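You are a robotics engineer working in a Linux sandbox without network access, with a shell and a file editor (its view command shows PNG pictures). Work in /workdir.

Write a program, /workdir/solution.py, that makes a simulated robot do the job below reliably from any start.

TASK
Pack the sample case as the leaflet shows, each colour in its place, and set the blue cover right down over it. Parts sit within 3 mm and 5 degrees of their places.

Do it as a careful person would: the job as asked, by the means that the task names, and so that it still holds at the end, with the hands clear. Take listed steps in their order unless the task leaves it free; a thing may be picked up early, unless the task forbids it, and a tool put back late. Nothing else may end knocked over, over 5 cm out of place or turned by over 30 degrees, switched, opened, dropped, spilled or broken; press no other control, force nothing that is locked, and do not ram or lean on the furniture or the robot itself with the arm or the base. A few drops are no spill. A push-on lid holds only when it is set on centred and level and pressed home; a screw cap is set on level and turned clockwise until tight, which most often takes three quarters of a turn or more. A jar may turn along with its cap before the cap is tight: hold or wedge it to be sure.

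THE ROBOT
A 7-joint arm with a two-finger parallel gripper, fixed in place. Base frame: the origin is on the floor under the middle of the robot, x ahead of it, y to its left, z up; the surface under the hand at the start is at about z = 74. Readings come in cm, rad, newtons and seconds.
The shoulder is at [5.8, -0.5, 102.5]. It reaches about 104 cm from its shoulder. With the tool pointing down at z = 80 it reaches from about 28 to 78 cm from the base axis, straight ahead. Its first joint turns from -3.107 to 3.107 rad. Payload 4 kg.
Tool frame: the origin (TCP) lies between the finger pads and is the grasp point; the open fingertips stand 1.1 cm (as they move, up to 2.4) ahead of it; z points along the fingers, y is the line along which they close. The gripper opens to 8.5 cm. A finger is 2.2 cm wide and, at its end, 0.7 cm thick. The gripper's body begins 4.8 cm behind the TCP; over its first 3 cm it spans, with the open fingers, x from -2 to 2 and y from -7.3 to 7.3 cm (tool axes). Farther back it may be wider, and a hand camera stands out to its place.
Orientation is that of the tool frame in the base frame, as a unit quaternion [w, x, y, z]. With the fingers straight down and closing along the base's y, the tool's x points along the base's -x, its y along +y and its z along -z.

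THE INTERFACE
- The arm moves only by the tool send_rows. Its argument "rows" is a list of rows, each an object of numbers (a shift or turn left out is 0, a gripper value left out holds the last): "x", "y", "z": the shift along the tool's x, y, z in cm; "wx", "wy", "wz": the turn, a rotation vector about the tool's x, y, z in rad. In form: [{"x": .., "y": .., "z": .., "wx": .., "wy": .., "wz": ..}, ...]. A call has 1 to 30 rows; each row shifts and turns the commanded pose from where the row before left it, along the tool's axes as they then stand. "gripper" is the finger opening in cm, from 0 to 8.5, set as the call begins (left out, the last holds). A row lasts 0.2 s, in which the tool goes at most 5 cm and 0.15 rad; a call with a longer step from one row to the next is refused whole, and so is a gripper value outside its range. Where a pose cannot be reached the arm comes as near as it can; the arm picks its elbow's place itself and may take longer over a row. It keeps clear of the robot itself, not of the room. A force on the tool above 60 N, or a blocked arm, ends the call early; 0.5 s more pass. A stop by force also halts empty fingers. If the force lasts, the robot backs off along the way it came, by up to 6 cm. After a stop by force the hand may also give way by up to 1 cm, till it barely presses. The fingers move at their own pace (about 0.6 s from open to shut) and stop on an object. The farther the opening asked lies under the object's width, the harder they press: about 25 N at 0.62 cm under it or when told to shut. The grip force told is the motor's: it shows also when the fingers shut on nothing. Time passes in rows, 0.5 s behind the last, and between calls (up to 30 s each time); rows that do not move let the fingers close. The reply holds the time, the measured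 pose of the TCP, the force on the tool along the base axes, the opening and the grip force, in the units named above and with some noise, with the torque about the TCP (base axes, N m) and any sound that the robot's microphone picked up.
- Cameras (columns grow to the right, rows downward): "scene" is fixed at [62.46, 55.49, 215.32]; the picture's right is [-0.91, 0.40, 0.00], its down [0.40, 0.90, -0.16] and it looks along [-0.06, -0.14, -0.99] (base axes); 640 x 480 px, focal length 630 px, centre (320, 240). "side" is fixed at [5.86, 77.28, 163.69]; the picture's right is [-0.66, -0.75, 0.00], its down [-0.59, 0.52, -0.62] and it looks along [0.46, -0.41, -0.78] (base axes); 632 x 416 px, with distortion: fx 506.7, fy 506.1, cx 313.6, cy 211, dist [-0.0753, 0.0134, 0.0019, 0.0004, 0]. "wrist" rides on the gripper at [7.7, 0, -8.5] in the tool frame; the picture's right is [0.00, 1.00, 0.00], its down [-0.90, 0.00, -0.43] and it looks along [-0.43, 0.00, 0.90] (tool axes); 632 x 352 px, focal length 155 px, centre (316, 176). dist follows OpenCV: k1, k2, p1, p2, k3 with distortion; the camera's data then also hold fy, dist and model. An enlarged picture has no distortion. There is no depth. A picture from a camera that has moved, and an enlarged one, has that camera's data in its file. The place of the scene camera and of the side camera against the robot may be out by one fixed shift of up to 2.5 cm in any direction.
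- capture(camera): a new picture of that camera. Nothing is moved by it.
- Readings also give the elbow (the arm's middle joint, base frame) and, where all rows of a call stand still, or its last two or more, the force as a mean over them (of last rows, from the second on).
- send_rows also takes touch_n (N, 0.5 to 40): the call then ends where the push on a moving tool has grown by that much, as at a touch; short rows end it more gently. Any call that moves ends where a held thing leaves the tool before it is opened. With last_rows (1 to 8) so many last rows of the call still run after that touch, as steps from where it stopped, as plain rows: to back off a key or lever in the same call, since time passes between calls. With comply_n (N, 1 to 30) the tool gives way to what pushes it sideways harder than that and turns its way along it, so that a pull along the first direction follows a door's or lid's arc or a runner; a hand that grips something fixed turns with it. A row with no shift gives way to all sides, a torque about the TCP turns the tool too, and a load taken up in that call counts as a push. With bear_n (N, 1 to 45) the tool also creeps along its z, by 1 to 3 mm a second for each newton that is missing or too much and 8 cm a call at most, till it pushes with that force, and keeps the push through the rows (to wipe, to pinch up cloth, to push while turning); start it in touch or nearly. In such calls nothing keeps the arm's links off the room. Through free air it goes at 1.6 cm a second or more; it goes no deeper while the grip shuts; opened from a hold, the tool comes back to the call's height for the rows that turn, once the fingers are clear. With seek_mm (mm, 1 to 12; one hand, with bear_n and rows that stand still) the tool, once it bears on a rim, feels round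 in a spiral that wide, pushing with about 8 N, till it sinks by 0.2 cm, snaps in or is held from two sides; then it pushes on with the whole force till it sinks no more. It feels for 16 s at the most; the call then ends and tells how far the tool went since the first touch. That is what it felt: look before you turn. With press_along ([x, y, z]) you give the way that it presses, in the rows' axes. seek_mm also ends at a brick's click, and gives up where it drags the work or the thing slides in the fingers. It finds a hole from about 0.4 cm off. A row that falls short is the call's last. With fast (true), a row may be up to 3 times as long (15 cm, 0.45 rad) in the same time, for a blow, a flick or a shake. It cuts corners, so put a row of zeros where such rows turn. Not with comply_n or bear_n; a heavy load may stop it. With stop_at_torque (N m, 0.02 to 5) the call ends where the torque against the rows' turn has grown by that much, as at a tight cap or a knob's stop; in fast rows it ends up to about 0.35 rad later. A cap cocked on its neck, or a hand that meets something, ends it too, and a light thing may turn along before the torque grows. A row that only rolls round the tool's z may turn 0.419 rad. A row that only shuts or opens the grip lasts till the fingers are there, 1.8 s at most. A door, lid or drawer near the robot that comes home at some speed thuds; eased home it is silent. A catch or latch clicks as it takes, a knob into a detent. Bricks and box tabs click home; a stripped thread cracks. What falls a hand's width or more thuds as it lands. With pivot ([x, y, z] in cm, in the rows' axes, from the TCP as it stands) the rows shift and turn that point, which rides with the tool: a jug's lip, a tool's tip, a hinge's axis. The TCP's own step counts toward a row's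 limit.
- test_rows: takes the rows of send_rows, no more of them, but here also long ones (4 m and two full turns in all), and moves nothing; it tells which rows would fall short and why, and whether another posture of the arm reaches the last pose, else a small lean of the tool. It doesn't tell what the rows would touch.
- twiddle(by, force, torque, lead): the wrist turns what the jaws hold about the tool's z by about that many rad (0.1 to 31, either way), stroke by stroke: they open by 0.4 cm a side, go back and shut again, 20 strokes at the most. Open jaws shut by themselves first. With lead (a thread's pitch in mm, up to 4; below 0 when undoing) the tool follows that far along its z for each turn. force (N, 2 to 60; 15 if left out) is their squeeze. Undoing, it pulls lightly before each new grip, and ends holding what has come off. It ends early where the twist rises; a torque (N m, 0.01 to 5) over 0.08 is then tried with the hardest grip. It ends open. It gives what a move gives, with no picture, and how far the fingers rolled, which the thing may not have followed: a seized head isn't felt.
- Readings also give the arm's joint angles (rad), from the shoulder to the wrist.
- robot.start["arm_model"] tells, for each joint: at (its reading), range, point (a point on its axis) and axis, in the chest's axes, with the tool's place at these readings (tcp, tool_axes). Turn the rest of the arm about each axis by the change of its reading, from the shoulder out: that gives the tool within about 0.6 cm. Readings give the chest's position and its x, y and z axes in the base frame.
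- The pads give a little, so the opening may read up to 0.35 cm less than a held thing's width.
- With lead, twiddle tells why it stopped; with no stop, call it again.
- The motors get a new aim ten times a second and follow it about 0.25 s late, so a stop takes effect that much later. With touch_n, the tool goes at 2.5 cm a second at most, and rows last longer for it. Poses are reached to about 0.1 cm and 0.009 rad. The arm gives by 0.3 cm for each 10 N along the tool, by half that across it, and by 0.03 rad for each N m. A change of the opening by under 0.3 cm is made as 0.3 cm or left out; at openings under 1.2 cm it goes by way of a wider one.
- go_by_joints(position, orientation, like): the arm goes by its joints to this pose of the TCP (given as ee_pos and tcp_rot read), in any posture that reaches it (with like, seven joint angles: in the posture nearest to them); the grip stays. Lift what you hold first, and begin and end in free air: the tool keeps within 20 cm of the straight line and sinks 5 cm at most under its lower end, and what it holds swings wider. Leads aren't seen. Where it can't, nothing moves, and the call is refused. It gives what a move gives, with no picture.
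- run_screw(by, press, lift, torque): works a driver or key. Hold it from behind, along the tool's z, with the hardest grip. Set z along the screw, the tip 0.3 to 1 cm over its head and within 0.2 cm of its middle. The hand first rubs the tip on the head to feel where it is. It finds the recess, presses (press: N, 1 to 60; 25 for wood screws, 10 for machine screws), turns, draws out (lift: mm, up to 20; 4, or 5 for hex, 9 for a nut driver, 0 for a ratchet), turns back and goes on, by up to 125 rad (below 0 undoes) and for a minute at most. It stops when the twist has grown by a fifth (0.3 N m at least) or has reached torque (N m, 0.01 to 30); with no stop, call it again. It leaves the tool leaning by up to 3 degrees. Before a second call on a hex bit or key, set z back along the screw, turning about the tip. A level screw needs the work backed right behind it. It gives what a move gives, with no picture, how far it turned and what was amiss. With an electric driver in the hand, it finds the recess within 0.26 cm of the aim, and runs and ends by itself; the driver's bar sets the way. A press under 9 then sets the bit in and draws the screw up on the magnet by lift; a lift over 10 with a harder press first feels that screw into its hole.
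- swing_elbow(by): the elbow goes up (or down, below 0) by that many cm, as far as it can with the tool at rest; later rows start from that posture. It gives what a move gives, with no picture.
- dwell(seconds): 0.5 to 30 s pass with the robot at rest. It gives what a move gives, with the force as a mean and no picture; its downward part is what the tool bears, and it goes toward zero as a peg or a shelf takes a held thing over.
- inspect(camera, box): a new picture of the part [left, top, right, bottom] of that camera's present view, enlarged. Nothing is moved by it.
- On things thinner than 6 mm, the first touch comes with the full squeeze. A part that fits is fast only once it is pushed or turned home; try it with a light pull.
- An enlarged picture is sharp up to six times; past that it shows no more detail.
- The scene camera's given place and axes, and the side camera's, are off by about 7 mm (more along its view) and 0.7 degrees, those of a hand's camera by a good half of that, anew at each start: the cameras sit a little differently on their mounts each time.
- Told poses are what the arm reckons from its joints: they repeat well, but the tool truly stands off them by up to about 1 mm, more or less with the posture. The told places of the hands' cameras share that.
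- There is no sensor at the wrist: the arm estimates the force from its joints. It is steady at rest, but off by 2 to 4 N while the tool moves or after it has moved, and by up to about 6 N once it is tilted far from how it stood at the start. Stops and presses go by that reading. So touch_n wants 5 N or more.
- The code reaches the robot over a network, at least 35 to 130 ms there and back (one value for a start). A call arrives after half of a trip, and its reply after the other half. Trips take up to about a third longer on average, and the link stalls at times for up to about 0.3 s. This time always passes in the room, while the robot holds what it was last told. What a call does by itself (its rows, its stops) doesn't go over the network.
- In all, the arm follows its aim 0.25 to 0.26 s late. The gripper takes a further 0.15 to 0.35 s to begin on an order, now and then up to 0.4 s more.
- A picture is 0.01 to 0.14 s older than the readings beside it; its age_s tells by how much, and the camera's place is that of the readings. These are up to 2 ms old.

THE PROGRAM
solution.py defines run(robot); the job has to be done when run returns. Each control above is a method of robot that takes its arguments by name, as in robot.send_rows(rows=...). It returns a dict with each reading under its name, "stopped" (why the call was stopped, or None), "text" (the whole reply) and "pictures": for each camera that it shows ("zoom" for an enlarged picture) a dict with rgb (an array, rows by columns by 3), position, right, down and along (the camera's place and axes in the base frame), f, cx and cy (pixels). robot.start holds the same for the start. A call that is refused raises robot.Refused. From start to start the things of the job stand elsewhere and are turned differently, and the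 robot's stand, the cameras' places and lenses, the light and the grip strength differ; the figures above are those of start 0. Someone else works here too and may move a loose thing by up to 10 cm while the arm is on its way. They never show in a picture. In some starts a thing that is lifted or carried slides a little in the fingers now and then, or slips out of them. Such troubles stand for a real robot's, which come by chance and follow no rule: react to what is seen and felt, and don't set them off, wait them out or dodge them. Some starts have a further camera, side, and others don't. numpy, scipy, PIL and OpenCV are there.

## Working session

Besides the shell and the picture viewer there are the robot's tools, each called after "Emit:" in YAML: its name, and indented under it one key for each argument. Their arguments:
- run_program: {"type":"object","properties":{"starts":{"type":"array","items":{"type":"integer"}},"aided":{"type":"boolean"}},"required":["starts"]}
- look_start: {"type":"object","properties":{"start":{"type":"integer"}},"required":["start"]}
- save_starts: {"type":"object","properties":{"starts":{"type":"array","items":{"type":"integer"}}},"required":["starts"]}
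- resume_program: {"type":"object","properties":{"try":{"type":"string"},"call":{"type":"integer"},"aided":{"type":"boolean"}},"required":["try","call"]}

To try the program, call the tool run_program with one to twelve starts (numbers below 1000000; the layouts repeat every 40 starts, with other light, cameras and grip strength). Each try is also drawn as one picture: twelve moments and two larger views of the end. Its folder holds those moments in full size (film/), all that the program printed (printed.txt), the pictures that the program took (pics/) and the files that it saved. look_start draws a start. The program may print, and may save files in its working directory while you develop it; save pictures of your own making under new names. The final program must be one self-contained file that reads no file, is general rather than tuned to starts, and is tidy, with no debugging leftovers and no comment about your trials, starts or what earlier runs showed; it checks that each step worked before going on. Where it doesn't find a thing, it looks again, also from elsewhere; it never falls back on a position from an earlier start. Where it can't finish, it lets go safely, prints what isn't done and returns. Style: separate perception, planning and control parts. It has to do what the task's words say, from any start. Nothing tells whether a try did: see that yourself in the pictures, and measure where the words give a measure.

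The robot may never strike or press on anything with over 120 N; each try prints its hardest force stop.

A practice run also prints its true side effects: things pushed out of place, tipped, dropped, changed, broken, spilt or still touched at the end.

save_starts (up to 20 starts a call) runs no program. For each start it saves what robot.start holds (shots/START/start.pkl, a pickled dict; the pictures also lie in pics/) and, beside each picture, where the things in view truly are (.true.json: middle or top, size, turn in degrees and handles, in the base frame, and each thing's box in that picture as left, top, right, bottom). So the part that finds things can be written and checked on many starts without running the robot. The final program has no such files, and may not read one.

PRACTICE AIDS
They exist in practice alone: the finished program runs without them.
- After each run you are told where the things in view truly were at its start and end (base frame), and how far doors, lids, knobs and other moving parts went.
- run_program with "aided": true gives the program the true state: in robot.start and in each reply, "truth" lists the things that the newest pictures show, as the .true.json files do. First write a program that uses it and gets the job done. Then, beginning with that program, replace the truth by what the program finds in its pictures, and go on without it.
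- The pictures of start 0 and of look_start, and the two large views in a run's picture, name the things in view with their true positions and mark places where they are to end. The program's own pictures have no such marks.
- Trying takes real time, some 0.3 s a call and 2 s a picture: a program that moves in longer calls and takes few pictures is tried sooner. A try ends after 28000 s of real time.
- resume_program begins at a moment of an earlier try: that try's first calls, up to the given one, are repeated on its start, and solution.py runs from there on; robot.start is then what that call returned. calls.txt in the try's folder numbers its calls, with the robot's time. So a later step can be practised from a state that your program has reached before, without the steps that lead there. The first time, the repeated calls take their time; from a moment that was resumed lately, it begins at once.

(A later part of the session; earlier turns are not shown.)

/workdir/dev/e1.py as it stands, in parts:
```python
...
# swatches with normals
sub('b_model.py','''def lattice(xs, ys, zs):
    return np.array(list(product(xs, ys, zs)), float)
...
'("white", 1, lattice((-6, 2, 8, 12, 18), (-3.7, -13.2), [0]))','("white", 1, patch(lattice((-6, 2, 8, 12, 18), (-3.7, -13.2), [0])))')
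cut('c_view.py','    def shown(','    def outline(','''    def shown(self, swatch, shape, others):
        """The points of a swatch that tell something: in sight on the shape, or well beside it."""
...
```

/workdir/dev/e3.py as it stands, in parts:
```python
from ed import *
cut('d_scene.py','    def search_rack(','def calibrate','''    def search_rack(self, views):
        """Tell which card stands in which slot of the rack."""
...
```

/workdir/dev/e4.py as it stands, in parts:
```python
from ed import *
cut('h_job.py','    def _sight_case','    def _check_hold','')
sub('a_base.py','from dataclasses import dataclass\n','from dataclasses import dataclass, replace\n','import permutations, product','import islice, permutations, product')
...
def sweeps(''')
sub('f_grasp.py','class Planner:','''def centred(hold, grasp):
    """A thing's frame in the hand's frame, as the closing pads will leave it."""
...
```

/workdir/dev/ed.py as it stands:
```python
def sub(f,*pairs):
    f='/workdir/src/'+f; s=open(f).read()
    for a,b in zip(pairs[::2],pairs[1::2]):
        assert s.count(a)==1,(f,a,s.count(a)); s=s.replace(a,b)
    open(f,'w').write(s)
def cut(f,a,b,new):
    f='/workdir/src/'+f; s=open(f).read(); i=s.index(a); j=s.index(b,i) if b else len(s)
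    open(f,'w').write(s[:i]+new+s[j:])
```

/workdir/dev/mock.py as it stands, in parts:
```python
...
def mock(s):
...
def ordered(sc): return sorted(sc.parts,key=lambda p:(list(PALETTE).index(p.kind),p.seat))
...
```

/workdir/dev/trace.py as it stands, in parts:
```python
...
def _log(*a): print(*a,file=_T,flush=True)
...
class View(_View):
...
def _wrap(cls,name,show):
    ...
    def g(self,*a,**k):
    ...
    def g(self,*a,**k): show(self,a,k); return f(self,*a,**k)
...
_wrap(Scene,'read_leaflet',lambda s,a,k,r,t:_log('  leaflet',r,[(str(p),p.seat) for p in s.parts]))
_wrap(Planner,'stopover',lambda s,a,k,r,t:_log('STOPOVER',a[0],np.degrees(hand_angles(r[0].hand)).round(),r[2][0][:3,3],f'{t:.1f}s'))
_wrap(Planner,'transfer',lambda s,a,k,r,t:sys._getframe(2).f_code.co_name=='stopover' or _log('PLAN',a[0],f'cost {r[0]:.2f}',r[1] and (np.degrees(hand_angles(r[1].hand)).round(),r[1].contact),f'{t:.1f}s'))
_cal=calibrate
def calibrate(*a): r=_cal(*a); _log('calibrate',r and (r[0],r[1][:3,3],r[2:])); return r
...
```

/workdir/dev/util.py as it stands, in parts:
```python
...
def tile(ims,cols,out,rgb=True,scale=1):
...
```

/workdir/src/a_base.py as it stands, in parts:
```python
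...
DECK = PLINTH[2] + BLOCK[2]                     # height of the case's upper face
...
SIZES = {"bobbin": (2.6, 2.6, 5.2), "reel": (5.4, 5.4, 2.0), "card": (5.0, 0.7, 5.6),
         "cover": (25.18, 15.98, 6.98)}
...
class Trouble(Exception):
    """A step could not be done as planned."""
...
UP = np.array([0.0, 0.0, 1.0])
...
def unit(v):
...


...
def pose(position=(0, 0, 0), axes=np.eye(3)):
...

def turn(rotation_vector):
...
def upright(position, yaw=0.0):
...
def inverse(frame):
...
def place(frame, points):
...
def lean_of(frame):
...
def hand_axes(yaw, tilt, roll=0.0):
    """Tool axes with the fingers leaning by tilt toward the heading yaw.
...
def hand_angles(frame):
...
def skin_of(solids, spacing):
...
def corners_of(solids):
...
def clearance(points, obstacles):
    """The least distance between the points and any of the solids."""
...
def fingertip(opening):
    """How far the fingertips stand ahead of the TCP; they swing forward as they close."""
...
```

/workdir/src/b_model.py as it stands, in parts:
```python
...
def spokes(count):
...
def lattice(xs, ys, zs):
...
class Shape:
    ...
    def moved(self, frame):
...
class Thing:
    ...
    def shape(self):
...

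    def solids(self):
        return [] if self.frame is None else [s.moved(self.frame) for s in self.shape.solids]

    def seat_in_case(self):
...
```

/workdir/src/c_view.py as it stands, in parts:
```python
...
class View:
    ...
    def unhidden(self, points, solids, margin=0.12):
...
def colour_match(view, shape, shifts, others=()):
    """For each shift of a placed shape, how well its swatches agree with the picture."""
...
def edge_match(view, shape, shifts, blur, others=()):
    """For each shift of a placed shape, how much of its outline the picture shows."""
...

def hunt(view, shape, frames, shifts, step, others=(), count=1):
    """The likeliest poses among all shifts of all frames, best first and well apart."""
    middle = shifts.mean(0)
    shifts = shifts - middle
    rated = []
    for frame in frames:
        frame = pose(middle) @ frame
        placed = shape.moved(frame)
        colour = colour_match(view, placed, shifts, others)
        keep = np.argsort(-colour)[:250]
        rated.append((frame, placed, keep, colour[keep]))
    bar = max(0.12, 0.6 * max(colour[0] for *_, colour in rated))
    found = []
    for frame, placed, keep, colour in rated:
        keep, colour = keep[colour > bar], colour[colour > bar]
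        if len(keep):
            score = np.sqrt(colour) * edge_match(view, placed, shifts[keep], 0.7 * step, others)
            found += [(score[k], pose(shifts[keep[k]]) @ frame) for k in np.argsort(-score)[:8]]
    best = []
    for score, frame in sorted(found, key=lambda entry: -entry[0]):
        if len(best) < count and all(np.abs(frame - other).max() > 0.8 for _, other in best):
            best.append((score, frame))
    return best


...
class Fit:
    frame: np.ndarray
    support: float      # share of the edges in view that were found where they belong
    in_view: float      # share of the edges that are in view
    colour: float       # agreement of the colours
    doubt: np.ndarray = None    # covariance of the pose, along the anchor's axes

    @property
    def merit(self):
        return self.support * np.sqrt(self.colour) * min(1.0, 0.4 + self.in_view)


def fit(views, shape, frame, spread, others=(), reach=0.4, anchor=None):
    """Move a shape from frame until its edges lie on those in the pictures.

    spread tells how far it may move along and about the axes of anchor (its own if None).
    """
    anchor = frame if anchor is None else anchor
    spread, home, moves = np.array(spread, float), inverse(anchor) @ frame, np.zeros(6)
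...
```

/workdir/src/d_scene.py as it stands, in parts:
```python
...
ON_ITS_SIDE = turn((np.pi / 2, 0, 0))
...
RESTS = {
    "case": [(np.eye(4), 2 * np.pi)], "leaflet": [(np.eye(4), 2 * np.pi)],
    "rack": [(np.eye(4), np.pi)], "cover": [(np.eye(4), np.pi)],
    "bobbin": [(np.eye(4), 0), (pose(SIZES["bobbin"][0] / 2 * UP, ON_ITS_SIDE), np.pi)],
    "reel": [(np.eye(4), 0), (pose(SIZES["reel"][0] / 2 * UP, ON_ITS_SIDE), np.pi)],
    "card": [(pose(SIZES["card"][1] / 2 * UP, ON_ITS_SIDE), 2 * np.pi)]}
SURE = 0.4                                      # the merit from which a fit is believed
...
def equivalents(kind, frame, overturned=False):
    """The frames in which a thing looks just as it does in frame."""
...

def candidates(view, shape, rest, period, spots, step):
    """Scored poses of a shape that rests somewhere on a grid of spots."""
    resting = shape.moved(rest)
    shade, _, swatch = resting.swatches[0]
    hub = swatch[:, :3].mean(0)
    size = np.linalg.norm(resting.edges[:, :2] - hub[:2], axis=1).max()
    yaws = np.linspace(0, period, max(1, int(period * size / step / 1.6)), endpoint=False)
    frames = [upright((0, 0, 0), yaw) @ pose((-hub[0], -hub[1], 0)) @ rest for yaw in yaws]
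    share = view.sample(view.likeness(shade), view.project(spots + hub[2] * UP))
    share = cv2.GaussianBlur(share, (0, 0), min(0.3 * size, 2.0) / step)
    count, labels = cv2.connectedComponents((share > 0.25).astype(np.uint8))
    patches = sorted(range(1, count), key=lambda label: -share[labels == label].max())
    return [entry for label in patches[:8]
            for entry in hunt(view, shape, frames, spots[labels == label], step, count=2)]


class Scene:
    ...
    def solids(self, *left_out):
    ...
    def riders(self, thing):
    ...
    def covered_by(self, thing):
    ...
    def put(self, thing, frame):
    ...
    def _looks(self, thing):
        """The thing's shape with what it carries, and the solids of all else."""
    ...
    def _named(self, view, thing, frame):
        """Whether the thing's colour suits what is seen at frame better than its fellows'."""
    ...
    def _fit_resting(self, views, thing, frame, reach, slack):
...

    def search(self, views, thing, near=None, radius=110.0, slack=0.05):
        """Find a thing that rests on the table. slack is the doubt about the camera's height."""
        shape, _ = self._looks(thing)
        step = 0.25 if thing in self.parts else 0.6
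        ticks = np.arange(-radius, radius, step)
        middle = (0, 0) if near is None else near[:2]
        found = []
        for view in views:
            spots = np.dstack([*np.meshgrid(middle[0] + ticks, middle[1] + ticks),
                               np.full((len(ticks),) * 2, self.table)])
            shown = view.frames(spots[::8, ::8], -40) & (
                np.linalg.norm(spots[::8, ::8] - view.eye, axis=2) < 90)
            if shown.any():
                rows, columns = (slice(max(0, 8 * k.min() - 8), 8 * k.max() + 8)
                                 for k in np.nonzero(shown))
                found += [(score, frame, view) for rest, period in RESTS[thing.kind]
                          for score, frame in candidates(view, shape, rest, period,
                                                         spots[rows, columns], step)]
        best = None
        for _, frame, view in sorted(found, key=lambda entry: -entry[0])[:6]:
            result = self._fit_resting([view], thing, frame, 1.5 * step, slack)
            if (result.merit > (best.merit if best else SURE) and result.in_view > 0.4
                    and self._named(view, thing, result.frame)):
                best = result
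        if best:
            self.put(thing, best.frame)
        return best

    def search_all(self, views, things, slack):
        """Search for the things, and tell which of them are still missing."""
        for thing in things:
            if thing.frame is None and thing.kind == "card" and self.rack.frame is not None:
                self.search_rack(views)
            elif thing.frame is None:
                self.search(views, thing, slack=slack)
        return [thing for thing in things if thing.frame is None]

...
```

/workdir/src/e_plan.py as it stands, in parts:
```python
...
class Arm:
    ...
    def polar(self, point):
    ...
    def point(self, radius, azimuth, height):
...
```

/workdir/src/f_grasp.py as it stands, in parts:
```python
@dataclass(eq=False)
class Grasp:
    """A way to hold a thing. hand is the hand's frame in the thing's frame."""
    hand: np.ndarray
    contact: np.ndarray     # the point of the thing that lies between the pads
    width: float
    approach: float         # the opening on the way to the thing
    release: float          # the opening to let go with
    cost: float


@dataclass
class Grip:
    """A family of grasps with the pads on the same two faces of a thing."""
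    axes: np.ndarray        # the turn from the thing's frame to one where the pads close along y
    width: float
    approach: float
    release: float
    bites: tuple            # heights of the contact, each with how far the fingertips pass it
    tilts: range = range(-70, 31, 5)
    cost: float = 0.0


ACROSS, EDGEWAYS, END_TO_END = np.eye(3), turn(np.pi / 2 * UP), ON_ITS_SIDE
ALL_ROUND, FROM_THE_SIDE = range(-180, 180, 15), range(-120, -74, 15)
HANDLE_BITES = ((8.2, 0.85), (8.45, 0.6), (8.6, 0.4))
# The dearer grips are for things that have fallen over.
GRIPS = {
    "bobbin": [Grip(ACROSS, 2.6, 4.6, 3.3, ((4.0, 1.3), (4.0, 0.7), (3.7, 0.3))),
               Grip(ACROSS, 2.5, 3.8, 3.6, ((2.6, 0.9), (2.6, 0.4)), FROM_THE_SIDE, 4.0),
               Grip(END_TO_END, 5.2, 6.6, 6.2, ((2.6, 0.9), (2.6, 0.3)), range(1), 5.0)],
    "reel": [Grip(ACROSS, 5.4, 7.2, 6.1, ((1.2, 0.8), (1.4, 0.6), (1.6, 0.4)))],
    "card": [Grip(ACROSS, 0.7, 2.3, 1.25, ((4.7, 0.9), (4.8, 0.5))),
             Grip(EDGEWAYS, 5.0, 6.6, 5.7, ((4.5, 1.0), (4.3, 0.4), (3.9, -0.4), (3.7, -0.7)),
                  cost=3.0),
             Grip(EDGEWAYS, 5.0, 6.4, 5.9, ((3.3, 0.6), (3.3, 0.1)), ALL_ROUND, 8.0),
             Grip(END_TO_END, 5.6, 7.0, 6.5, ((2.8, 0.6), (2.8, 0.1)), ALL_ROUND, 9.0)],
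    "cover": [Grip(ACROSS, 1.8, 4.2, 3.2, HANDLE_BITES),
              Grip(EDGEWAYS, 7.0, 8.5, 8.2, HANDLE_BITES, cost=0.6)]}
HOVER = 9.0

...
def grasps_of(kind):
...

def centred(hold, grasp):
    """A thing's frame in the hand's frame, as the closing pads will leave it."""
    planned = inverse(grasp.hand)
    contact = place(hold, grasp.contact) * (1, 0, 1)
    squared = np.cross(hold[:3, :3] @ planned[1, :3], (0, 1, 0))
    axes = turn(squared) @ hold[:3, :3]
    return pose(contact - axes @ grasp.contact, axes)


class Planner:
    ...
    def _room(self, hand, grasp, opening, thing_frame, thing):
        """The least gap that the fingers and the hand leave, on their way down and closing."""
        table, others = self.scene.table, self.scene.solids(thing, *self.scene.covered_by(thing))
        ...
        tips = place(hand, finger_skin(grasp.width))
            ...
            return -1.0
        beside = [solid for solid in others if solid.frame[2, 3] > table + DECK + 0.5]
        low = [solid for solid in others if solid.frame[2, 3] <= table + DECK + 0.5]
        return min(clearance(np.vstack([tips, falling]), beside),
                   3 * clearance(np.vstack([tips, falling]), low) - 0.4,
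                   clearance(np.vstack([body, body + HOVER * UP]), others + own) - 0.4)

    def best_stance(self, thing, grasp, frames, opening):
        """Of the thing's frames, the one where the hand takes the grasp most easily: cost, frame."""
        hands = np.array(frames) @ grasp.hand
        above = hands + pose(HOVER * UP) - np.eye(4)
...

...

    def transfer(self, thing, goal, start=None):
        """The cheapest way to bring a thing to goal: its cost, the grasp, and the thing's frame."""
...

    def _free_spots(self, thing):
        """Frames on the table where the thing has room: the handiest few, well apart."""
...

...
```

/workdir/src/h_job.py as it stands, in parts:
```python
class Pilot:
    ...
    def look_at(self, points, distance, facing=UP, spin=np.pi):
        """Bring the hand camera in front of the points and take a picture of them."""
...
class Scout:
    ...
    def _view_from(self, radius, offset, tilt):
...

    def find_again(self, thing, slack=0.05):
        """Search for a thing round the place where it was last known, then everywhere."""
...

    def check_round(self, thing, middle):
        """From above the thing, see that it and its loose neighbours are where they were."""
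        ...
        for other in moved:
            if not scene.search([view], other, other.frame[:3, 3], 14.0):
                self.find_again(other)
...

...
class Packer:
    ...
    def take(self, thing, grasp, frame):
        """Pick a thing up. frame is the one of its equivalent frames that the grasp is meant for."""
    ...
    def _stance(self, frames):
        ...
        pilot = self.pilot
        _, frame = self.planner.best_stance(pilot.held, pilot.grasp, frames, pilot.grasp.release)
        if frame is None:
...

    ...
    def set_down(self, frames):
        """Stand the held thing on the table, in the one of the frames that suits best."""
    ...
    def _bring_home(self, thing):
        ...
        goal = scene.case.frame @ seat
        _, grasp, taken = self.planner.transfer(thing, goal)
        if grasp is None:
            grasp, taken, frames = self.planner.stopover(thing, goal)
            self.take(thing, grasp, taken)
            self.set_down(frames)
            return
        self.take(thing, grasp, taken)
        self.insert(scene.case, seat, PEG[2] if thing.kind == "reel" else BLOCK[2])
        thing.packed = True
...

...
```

View /workdir/dev/out/a.png

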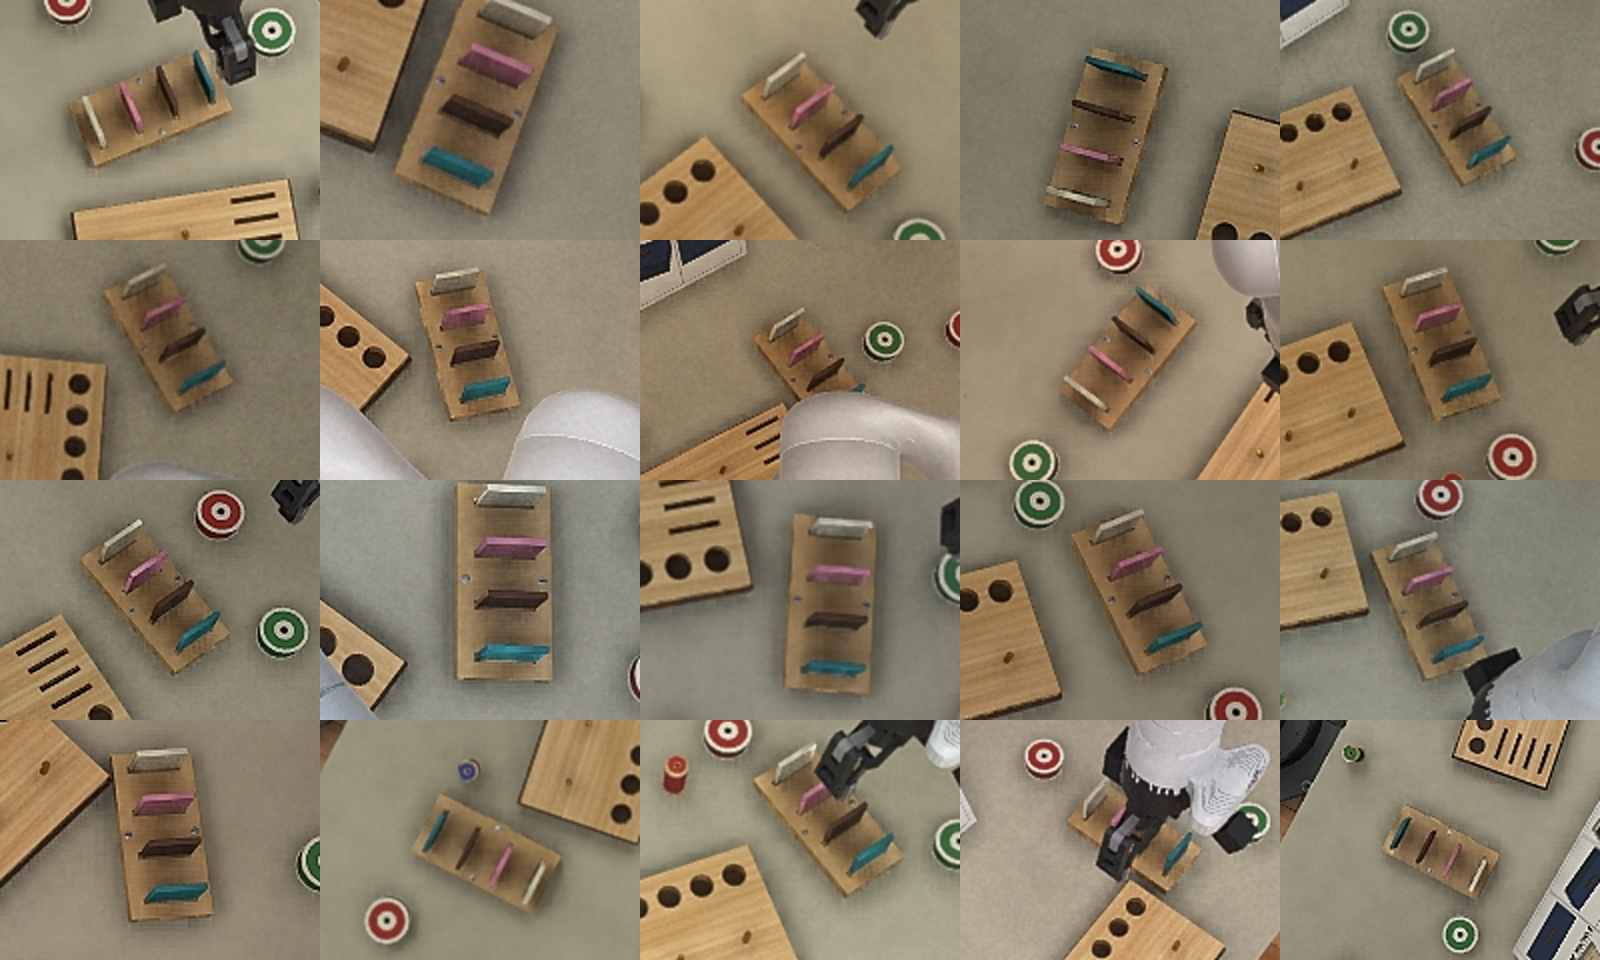

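```bash
cd /workdir/dev && pkill -f t12.py; cat > p1.py <<'EOF'
from ed import *
sub('d_scene.py','''    "card": [(pose(SIZES["card"][1] / 2 * UP, ON_ITS_SIDE), 2 * np.pi)]}''','''    "card": [(np.eye(4), np.pi), (pose(SIZES["card"][1] / 2 * UP, ON_ITS_SIDE), 2 * np.pi)]}''')
cut('f_grasp.py','    def transfer(','    def _free_spots(','''    def transfer(self, thing, goals):
        """The cheapest grasp that brings a thing to one of the goals, and the thing's frame."""
        starts = equivalents(thing.kind, thing.frame, True)
        least, best = np.inf, None
        for grasp in grasps_of(thing.kind):
            if grasp.cost < least:
                taking, taken = self.best_stance(thing, grasp, starts, grasp.approach)
                if grasp.cost + taking < least:
                    cost = grasp.cost + taking + self.best_stance(thing, grasp, goals)[0]
                    if cost < least:
                        least, best = cost, (grasp, taken)
        return best

''')
cut('f_grasp.py','    def _free_spots(',None,'''    def _free_spots(self, thing, rest, period):
        """Where a thing has room to rest on the table: its frames at the handiest few spots."""
        scene, spots = self.scene, []
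        others, skin = scene.solids(thing), place(rest, skin_of(thing.shape.solids, 3.0))
        middle = skin.mean(0) * (1, 1, 0)
        for radius, azimuth in product(range(40, 80, 4), np.arange(-2, 2, 0.08)):
            frames, room = [], 0.0
            for yaw in np.arange(0, max(period, 0.1), np.pi / 8):
                frame = upright(self.arm.point(radius, azimuth, scene.table), yaw) @ pose(-middle)
                points = place(frame, skin)
                if (points[:, :2] @ scene.area[:, :2].T + scene.area[:, 2] < 0).all():
                    gap = clearance(points, others)
                    if gap > 2.0:
                        frames += equivalents(thing.kind, frame @ rest, True)
                        room = max(room, gap)
            if frames:
                spots.append((abs(radius - 57) / 5 - min(room, 8), frames))
        picked = []
        for _, frames in sorted(spots, key=lambda spot: spot[0]):
            if all(np.linalg.norm((frames[0] - other[0])[:3, 3]) > 8 for other in picked):
                picked.append(frames)
        return picked[:8]

    def _resting_places(self, thing):
        rests = RESTS[thing.kind][:1 if thing.kind == "reel" else None]
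        return [self._free_spots(thing, *rest) for rest in rests]

    def parking(self, thing, grasp):
        """The frames of a free spot where the thing can be set down as it is held."""
        for spots in self._resting_places(thing):
            for frames in spots:
                if self.best_stance(thing, grasp, frames)[1] is not None:
                    return frames
        raise Trouble(f"there is no room to set the {thing} down")

    def _usable(self, thing, frames, opening=None):
        """The grasps that suit the thing in one of the frames, cheapest first."""
        options = [(grasp, *self.best_stance(thing, grasp, frames, opening and grasp.approach))
                   for grasp in grasps_of(thing.kind)]
        return sorted(((grasp.cost + cost, grasp, frame) for grasp, cost, frame in options
                       if frame is not None), key=lambda option: option[0])

    def stopover(self, thing, goals):
        """A move to a free spot that leads on to the goals: the grasp, and the thing's two frames.

        If one such move is not enough, it leads on to a spot where the thing can stand upright.
        """
        takings = self._usable(thing, equivalents(thing.kind, thing.frame, True), True)
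        places = self._resting_places(thing)
        for aims in (goals, sum(places[0][:2], [])):
            settings = self._usable(thing, aims) if aims else []
            for frames in sum(places, []):
                ways = []
                for cost, grasp, taken in takings:
                    for spot in frames[::1 + len(frames) // 50]:
                        pass
        raise Trouble(f"the {thing} is out of reach")


''')
EOF
echo
```

```text
(no output)
```

```bash
cd /workdir/dev && cat > p1.py <<'EOF'
from ed import *
sub('d_scene.py','''    "card": [(pose(SIZES["card"][1] / 2 * UP, ON_ITS_SIDE), 2 * np.pi)]}''','''    "card": [(np.eye(4), np.pi), (pose(SIZES["card"][1] / 2 * UP, ON_ITS_SIDE), 2 * np.pi)]}''')
cut('f_grasp.py','    def transfer(',None,'''    def transfer(self, thing, goal):
        """The cheapest grasp that brings a thing straight to goal, and the thing's frame for it."""
        starts, goals = equivalents(thing.kind, thing.frame, True), equivalents(thing.kind, goal)
        least, best = np.inf, None
        for grasp in grasps_of(thing.kind):
            if grasp.cost < least:
                taking, taken = self.best_stance(thing, grasp, starts, picking=True)
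                if grasp.cost + taking < least:
                    cost = grasp.cost + taking + self.best_stance(thing, grasp, goals)[0]
                    if cost < least:
                        least, best = cost, (grasp, taken)
        return best

    def _free_spots(self, thing):
        """The handiest few spots of the table with room for the thing: its frames at each."""
        scene, picked = self.scene, []
        others = scene.solids(thing)
        for rest, period in RESTS[thing.kind][:1 if thing.kind == "reel" else None]:
            skin, spots = place(rest, skin_of(thing.shape.solids, 3.0)), []
            for radius, azimuth in product(range(40, 80, 4), np.arange(-2, 2, 0.08)):
                spot, rooms = self.arm.point(radius, azimuth, scene.table), {}
                for yaw in np.arange(0, max(period, 0.1), np.pi / 8):
                    points = place(upright(spot, yaw), skin)
                    if (points[:, :2] @ scene.area[:, :2].T + scene.area[:, 2] < 0).all():
                        rooms[yaw] = clearance(points, others)
                frames = [upright(spot, yaw) @ rest for yaw in rooms if rooms[yaw] > 2.0]
                if frames:
                    spots.append((abs(radius - 57) / 5 - min(max(rooms.values()), 8), spot, frames))
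            spots.sort(key=lambda entry: entry[0])
            for _ in range(6):
                if spots:
                    picked.append(spots[0][2])
                    spots = [e for e in spots if np.linalg.norm(e[1] - spots[0][1]) > 8]
        return picked

    def parking(self, thing, grasp):
        """The frames of a free spot where the thing can be set down as it is held."""
        for spot in self._free_spots(thing):
            frames = [f for frame in spot for f in equivalents(thing.kind, frame, True)]
            if self.best_stance(thing, grasp, frames)[1] is not None:
                return frames
        raise Trouble(f"there is no room to set the {thing} down")

    def _usable(self, thing, grasps, frames, picking=False):
        """Those of the grasps that suit the thing in one of the frames: cost, grasp and frame."""
        frames = [f for frame in frames for f in equivalents(thing.kind, frame, True)]
        for before, grasp, *_ in grasps:
            cost, frame = self.best_stance(thing, grasp, frames, picking)
            if frame is not None:
                yield before + cost, grasp, frame

    def stopover(self, thing, goal):
        """A move to a free spot that leads on to goal: the grasp, and the thing's two frames.

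        If no one such move is enough, it leads on to a spot where the thing can stand upright.
        """
        def cheapest(options):
            return sorted(options, key=lambda option: option[0])

        grasps, spots = [(g.cost, g) for g in grasps_of(thing.kind)], self._free_spots(thing)
        takings = cheapest(self._usable(thing, grasps, [thing.frame], True))
        for goals in ([goal], sum(spots[:2], [])) if takings and spots else ():
            settings = cheapest(self._usable(thing, grasps, goals))
            for spot in spots:
                ways = []
                for frame in spot:
                    there = next(self._usable(thing, takings, [frame]), None)
                    onward = there and next(self._usable(thing, settings, [frame], True), None)
                    if onward:
                        ways.append((there[0] + onward[0], there[1], frame))
                if ways:
                    _, grasp, frame = cheapest(ways)[0]
                    return grasp, next(t[2] for t in takings if t[1] is grasp), frame
        raise Trouble(f"the {thing} is out of reach")


''')
sub('f_grasp.py','''    def best_stance(self, thing, grasp, frames, opening):
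        """Of the thing's frames, the one where the hand takes the grasp most easily: cost, frame."""
''','''    def best_stance(self, thing, grasp, frames, picking=False):
        """Of the thing's frames, the one where the hand takes the grasp most easily: cost, frame."""
        opening = grasp.approach if picking else grasp.release
''')
sub('h_job.py','pilot.grasp, frames, pilot.grasp.release)','pilot.grasp, frames)','''        _, grasp, taken = self.planner.transfer(thing, goal)
        if grasp is None:
            grasp, taken, frames = self.planner.stopover(thing, goal)
            self.take(thing, grasp, taken)
            self.set_down(frames)
            return
        self.take(thing, grasp, taken)
''','''        plan = self.planner.transfer(thing, goal)
        if plan is None:
            *plan, stop = self.planner.stopover(thing, goal)
            self.take(thing, *plan)
            self.set_down(equivalents(thing.kind, stop, True))
            return
        self.take(thing, *plan)
''')
s=open('trace.py').read()
a=s.index("_wrap(Planner,'stopover'"); b=s.index("_cal=calibrate")
s=s[:a]+"""_gr=lambda r:r and f"cost {r[0].cost:.2f} (array([{np.degrees(hand_angles(r[0].hand)[0]):.0f}, {np.degrees(hand_angles(r[0].hand)[1]):.0f}, 0])) {r[0].contact} w{r[0].width}"
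_wrap(Planner,'stopover',lambda s,a,k,r,t:_log('STOPOVER',a[0],_gr(r),r[2][:3,3],round(lean_of(r[2]),1),f'{t:.1f}s'))
_wrap(Planner,'transfer',lambda s,a,k,r,t:_log('PLAN',a[0],_gr(r) or 'cost inf ',f'{t:.1f}s'))
"""+s[b:]
open('trace.py','w').write(s)
EOF
python3 p1.py; sed -i "s/{l\[:2\].round()}\]\")/{l[:2].round()},{o.getvalue()[14:70]!r}]\")/" t12.py; (OMP_NUM_THREADS=1 timeout 400 python3 t12.py 0 1 4 5 6 7 9 > out/m0.txt 2>&1 &  OMP_NUM_THREADS=1 timeout 400 python3 t12.py 20 23 24 25 28 29 31 > out/m1.txt 2>&1; wait); cat out/m0.txt out/m1.txt | cut -c1-300
```

```text
0 bD:2 bD:2 cD:6+0 cD:8+6+0(10s) r:0 
1 bD:2 b:2 cD:6+0 cD:8+6+0(10s) r:0 
4 bD:5+3 bD:3 cD:8+6+0(9s) cD:6+0 r:0 
5 b:2 b:2 cD:FAIL[7,,[11. -0.],'the cream card is out of reach.\nTrying again: the cream '] cD:6 rD:0 
6 b:4+3 b:2 c:9+6+0(8s) cD:6+0 r:0 
7 b:4+3 bD:3 cD:9+6+0(9s) cD:8+6+0(9s) r:0 
9 bD:2 b:2 cD:6+0 cD:6+0 rD:0 
20 b:2 b:2 c:FAIL[7,,[-14. -10.],'the cream card is out of reach.\nTrying again: the cream '] c:6+0 r:0 
23 b:2 bD:3 c:6+0 c:6+0 r:0 
24 b:2 b:2 cD:6+0 c:FAIL[9,,[-17.  -4.],'the pink card is out of reach.\nTrying again: the pink ca'] r:0 
25 b:2 b:FAIL[2,,[  5. -10.],'the red bobbin is out of reach.\nTrying again: the red bo'] cD:8+6 cD:9+6 r:0 
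28 b:2 b:4+3 c:8+6+0 cD:FAIL[9,,[-2. -6.],'the pink card is out of reach.\nTrying again: the pink ca'] r:0 
29 b:3 b:2 cD:8+6+0(10s) cD:FAIL[7,,[-2.  0.],'the cream card is out of reach.\nTrying again: the cream '] r:0 
31 b:4+3+0 b:2+0 cD:8+6+0 cD:6 r:0 
```

```bash
cd /workdir/dev && cat > t13.py <<'EOF'
import mock,lib
from mock import *
ims=[]; stat={}
def plan_view(sc,p):
    im=np.full((300,300,3),230,'u1'); c=place(p.frame,(0,0,2.6))
    for so in sorted(sc.solids(),key=lambda s:s.frame[2,3]+s.half.max()*0):
        q=((so.skin(.5)[:,:2]-c[:2])*14+150).astype(np.int32); h=so.skin(100)[:,2].max()-74
        cv2.fillConvexPoly(im,cv2.convexHull(q),(int(220-25*min(h,8)),)*3)
    for so in p.solids(): cv2.fillConvexPoly(im,cv2.convexHull(((so.skin(.5)[:,:2]-c[:2])*14+150).astype(np.int32)),(255,0,0))
    return im
for s in range(40):
    rng=np.random.default_rng(s); P=mock(s); sc=P.scene
    for i,p in enumerate(ordered(sc)):
        goal=sc.case.frame@p.seat_in_case(); home=p.frame
        for rep in range(0 if hasattr(p,'lost') or (i+s)%2 else 1):
            while 1:
                xy=(home[:2,3]+rng.random()*(goal[:2,3]-home[:2,3]))+rng.normal(0,3,2)
                l=place(inverse(sc.case.frame),[*xy,74]); deck=abs(l[0])<11.5 and abs(l[1])<7
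                rest=RESTS[p.kind][0 if p.kind=='reel' else -1][0]
                f=upright([*xy,74+DECK*deck],rng.random()*6.28)@pose((0,SIZES[p.kind][2]/2*(p.kind!='reel'),0))@rest
                if clearance(place(f,skin_of(p.shape.solids,.5))+.1*UP,sc.solids(p))>0.02: break
            p.frame=f; ok=next(P.planner._usable(p,[(g.cost,g) for g in grasps_of(p.kind)][::-1],[f],True),None)
            stat.setdefault(p.kind,[]).append(ok is not None)
            if ok is None: ims.append(plan_view(sc,p))
        p.frame=goal; p.packed=True
print({k:(sum(v),len(v)) for k,v in stat.items()}); tile(ims[:24],6,'out/a.png')
EOF
time python3 t13.py
```

```text
{'bobbin': (119, 120), 'card': (71, 80), 'reel': (39, 40)}
real	0m15.309s
user	0m15.288s
sys	0m0.136s
```

View /workdir/dev/out/a.png

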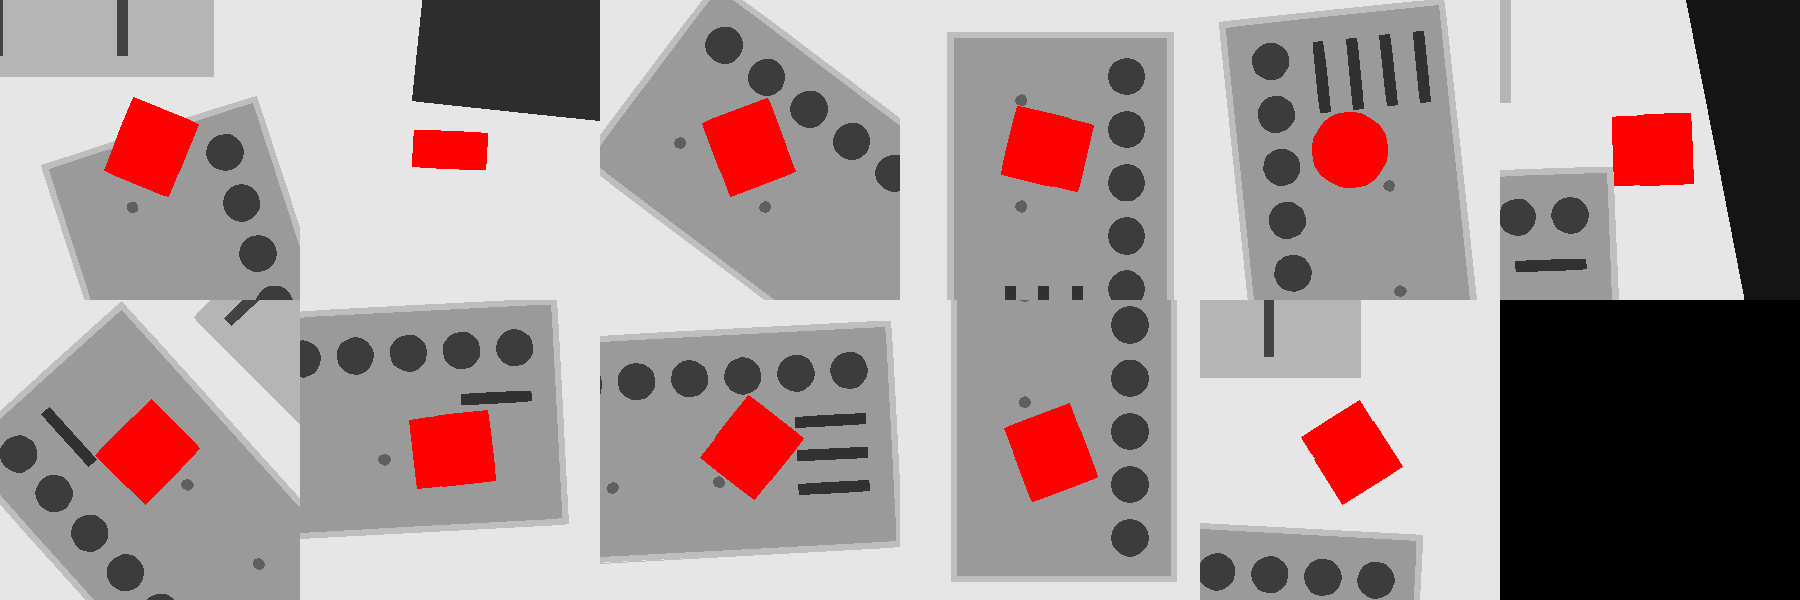

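```bash
cd /workdir/dev && cat > p1.py <<'EOF'
from ed import *
cut('f_grasp.py','@dataclass\nclass Grip','def centred','''@dataclass
class Grip:
    """A family of grasps with the pads on the same two faces of a thing."""
    axes: np.ndarray        # the turn from the thing's frame to one where the pads close along y
    width: float
    approach: float
    release: float
    bites: tuple            # heights of the contact, each with how far the fingertips pass it
    cost: float = 0.0
    tilts: range = None     # in degrees; for things that have fallen over
    shifts: tuple = (0.0,)  # of the contact, along x


ACROSS, EDGEWAYS, END_TO_END = np.eye(3), turn(np.pi / 2 * UP), ON_ITS_SIDE
UPRIGHT, FROM_THE_SIDE, ALL_ROUND = range(-70, 31, 5), range(-120, -59, 15), range(-180, 180, 15)
HANDLE_BITES = ((8.2, 0.85), (8.45, 0.6), (8.6, 0.4))
GRIPS = {
    "bobbin": [Grip(ACROSS, 2.6, 4.6, 3.3, ((4.0, 1.3), (4.0, 0.7), (3.7, 0.3))),
               Grip(ACROSS, 2.5, 3.4, 3.4, ((2.6, 0.9), (2.6, 0.4), (4.1, 0.6)), 4.0, FROM_THE_SIDE),
               Grip(END_TO_END, 5.2, 6.2, 6.2, ((2.6, 0.9), (2.6, 0.2)), 5.0, range(1), (0, 0.8))],
    "reel": [Grip(ACROSS, 5.4, 7.2, 6.1, ((1.2, 0.8), (1.4, 0.6), (1.6, 0.4))),
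             Grip(ACROSS, 5.4, 6.0, 6.0, ((1.6, 0.4),), 3.0, shifts=(0, -0.7, 0.7))],
    "card": [Grip(ACROSS, 0.7, 2.3, 1.25, ((4.7, 0.9), (4.8, 0.5))),
             Grip(EDGEWAYS, 5.0, 6.6, 5.7, ((4.5, 1.0), (4.3, 0.4), (3.9, -0.4), (3.7, -0.7)), 3.0),
             Grip(EDGEWAYS, 5.0, 5.7, 5.7, ((3.3, 0.1), (5.1, 0.1), (0.8, 0.1)), 8.0, ALL_ROUND),
             Grip(END_TO_END, 5.6, 6.3, 6.3, ((2.8, 0.1),), 9.0, ALL_ROUND, (0, -2.0, 2.0))],
    "cover": [Grip(ACROSS, 1.8, 4.2, 3.2, HANDLE_BITES),
              Grip(EDGEWAYS, 7.0, 8.5, 8.2, HANDLE_BITES, 0.6)]}
HOVER = 9.0


@cache
def grasps_of(kind):
    grasps = []
    for grip in GRIPS[kind]:
        for (rank, (height, bite)), tilt, shift in product(enumerate(grip.bites),
                                                           grip.tilts or UPRIGHT, grip.shifts):
            axes, contact = grip.axes @ hand_axes(0, np.radians(tilt)), np.array([shift, 0, height])
            slant = 0 if grip.tilts else (abs(tilt) / 40) ** 1.5 * (1 + (tilt > 0))
            grasps.append(Grasp(pose(contact - (fingertip(grip.width) - bite) * axes[:, 2], axes),
                                contact, grip.width, grip.approach, grip.release,
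                                grip.cost + 0.35 * rank + slant + 0.3 * abs(shift)))
    return sorted(grasps, key=lambda grasp: grasp.cost)


''')
sub('f_grasp.py','''        beside = [solid for solid in others if solid.frame[2, 3] > table + DECK + 0.5]
        low = [solid for solid in others if solid.frame[2, 3] <= table + DECK + 0.5]
        return min(clearance(np.vstack([tips, falling]), beside),
                   3 * clearance(np.vstack([tips, falling]), low) - 0.4,
''','''        beside = [solid for solid in others if solid.frame[2, 3] > table + DECK + 0.5]
        low = [solid for solid in others if solid.frame[2, 3] <= table + DECK + 0.5]
        return min(clearance(np.vstack([tips, falling]), beside),
                   3 * clearance(np.vstack([tips, falling]), low) - 0.4,
''')
# tumbled search
sub('c_view.py','others=(), count=1):','others=(), count=1, apart=0.8):','other).max() > 0.8 for','other).max() > apart for',
'''    found = []
    for frame, placed, keep, colour in rated:''','''    found, each = [], 8 if len(frames) < 200 else 1
    for frame, placed, keep, colour in rated:''','np.argsort(-score)[:8]]','np.argsort(-score)[:each]]')
sub('d_scene.py','''def candidates(view''','''def attitudes(kind):
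    """Turns that cover, coarsely, every way in which a thing may have come to rest."""
    most, leans, spins = {"card": (1.57, 80, 24), "cover": (0.6, 25, 64)}.get(kind, (1.57, 150, 1))
    rest, period = RESTS[kind][-1 if kind == "card" else 0]
    for k in range(leans):
        lean = np.arccos(1 - (1 - np.cos(most)) * k / (leans - 1))
        axes = turn(lean * np.array([np.cos(2.4 * k), np.sin(2.4 * k), 0]))
        for spin in np.arange(0, max(period, 0.01), 2 * np.pi / spins):
            yield pose(axes=axes @ turn(spin * UP) @ rest[:3, :3])


def crossing(first, second):
    """The point nearest to two lines, each given by two points, and the gap between them."""
    ways = np.array([first[1] - first[0], second[0] - second[1]])
    along = np.linalg.lstsq(ways.T, second[0] - first[0], rcond=None)[0]
    ends = first[0] + along[0] * ways[0], second[0] - along[1] * ways[1]
    return (ends[0] + ends[1]) / 2, np.linalg.norm(ends[0] - ends[1])


def candidates(view''')
cut('d_scene.py','    def search(self','    def search_all','''    def _sightings(self, views, thing, near, radius):
        """What looks like the thing resting on the table, best first: score, frame and view."""
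        shape, _ = self._looks(thing)
        ticks = np.arange(-radius, radius, thing.grain)
        middle = (0, 0) if near is None else near[:2]
        spots = np.dstack([*np.meshgrid(middle[0] + ticks, middle[1] + ticks),
                           np.full((len(ticks),) * 2, self.table)])
        found = []
        for view in views:
            shown = view.frames(spots[::8, ::8], -40) & (
                np.linalg.norm(spots[::8, ::8] - view.eye, axis=2) < 90)
            if shown.any():
                rows, columns = (slice(max(0, 8 * k.min() - 8), 8 * k.max() + 8)
                                 for k in np.nonzero(shown))
                found += [(score, frame, view) for rest, period in RESTS[thing.kind]
                          for score, frame in candidates(view, shape, rest, period,
                                                         spots[rows, columns], thing.grain)]
        return sorted(found, key=lambda entry: -entry[0])

    def _has_room(self, thing, frame):
        """Whether the thing, at frame, would keep out of the table and of the other things."""
        skin = place(frame, skin_of(thing.shape.solids, 1.5))
        others = self.solids(thing, *self.riders(thing), *self.covered_by(thing))
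        return skin[:, 2].min() > self.table - 1.0 and (
            thing not in self.parts or clearance(skin, others) > -0.75)

    def search(self, views, thing, near=None, radius=110.0, slack=0.05, sure=SURE):
        """Find a thing that rests on the table. slack is the doubt about the camera's height."""
        best = None
        for _, frame, view in self._sightings(views, thing, near, radius)[:6]:
            result = self._fit_resting([view], thing, frame, 1.5 * thing.grain, slack)
            if (result.merit > (best.merit if best else sure) and result.in_view > 0.5
                    and self._named(view, thing, result.frame)
                    and self._has_room(thing, result.frame)):
                best = result
        if best:
            self.put(thing, best.frame)
        return best

    def suspects(self, view, thing, near=None, radius=110.0):
        """Points, likeliest first, in line with which the view may show a thing that has fallen."""
        lookalikes = [solid for other in self.things if other is not thing
                      and (other.colour == thing.colour or other in (self.leaflet, self.cover))
                      for solid in other.solids() if (other.colour or "blue") == (thing.colour or "blue")]
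        points = []
        for score, frame, _ in self._sightings([view], thing, near, radius):
            point = place(frame, thing.middle)
            if (score > 0.1 and view.frames(point) and view.unhidden(point[None], lookalikes, -0.3)[0]
                    and all(np.linalg.norm(point - other) > 2.5 for other in points)):
                points.append(point)
        return points

    def search_fallen(self, views, thing, near):
        """Find a thing that lies near a point in any way at all, from views of several sides."""
        lines = [[(view.eye, point) for point in self.suspects(view, thing, near, 16.0)[:3]]
                 for view in views]
        meetings = [(gap + i + j, point) for first, second in permutations(lines, 2)
                    for (i, a), (j, b) in product(enumerate(first), enumerate(second))
                    for point, gap in [crossing(a, b)] if gap < 10 * thing.grain
                    and self.table - 1.5 < point[2] < self.table + 16]
        tried = []
        for _, point in sorted(meetings, key=lambda meeting: meeting[0]):
            if len(tried) < 3 and all(np.linalg.norm(point - other) > 2.0 for other in tried):
                tried.append(point)
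                result = self._fit_fallen(views, thing, point)
                if result:
                    thing.frame = result.frame
                    return result
        return None

    def _fit_fallen(self, views, thing, point):
        shape, others, grain = thing.shape, self.solids(thing), 1.2 * thing.grain
        ticks = grain * np.arange(-7, 8)
        shifts = point + lattice(ticks, ticks, [0]) @ views[0].frame[:3, :3].T
        frames = [attitude @ pose(-thing.middle) for attitude in attitudes(thing.kind)]
        rated = []
        for _, frame in hunt(views[0], shape, frames, shifts, grain, (), 150, 0.1):
            placed, middle = shape.moved(frame), place(frame, thing.middle)
            depths = np.outer(1.3 * ticks, unit(middle - views[0].eye))
            scores = sum(np.sqrt(colour_match(view, placed, depths))
                         * edge_match(view, placed, depths, 0.7 * grain) for view in views)
            rated.append((scores.max(), pose(depths[scores.argmax()]) @ frame))
        results = []
        for _, frame in sorted(rated, key=lambda entry: -entry[0])[:12]:
            for reach in (2.0 * grain, 0.8 * grain):
                result = fit(views, shape, frame, (1, 1, 1, 0.2, 0.2, 0.2), others, reach,
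                             pose(place(frame, thing.middle)))
                frame = result.frame
            if (result.merit > SURE and result.support > 0.55 and self._has_room(thing, frame)
                    and self._named(views[0], thing, frame)):
                results.append(result)
        return max(results, key=lambda result: result.merit, default=None)

''')
sub('b_model.py','''    def solids(self):
        return [] if''','''    @property
    def middle(self):
        return SIZES[self.kind][2] / 2 * UP

    @property
    def grain(self):
        """The step in which it is searched for."""
        return 0.25 if self.colour else 0.6

    def solids(self):
        return [] if''')
cut('h_job.py','    def find_again(','    def check_round(','''    def _wide_views(self, thing):
        """Views round the place where the thing was last known, then of the whole table."""
        if thing.frame is not None:
            last = np.r_[corners_of(thing.solids()).mean(0)[:2], self.scene.table]
            for distance, spin in ((30, np.pi), (42, 1.7), (42, 4.6)):
                yield self.pilot.look_at(last + 0.45 * distance * spokes(8), distance, UP, spin)
        for stop in self.SURVEY + self.WIDER:
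            yield self._view_from(*stop)

    def _look_closely(self, thing, point):
        size = 18.0 if thing is self.scene.cover else 7.5
        azimuth = self.arm.polar(point)[1] + np.pi
        views = [self.pilot.look_at(point + size * spokes(8), 15 + size, unit(UP + 0.6 * np.array(
            [np.cos(azimuth + side), np.sin(azimuth + side), 0]) * slant), spin)
            for side, slant, spin in ((0, 0, np.pi), (1.2, 1, 4.2), (-1.2, 1, 2.1))]
        return self.scene.search_fallen(views, thing, point)

    def find_again(self, thing, slack=0.05):
        """Search till the thing is found. One that can be carried may lie anywhere and anyhow."""
        scene, checked = self.scene, []
        for view in self._wide_views(thing):
            if thing.kind not in SIZES:
                if scene.search([view], thing, slack=slack):
                    return
                continue
            for point in scene.suspects(view, thing)[:2]:
                if all(np.linalg.norm(point - other) > 4.0 for other in checked):
                    checked.append(point)
                    if self._look_closely(thing, point + UP):
                        return
        raise Trouble(f"the {thing} was not found")

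''')
sub('h_job.py','if not scene.search([view], other, other.frame[:3, 3], 14.0):','if not scene.search([view], other, other.frame[:3, 3], 14.0, sure=0.65):')
EOF
python3 p1.py; python3 t13.py
```

```text
{'bobbin': (119, 120), 'card': (78, 80), 'reel': (40, 40)}
```

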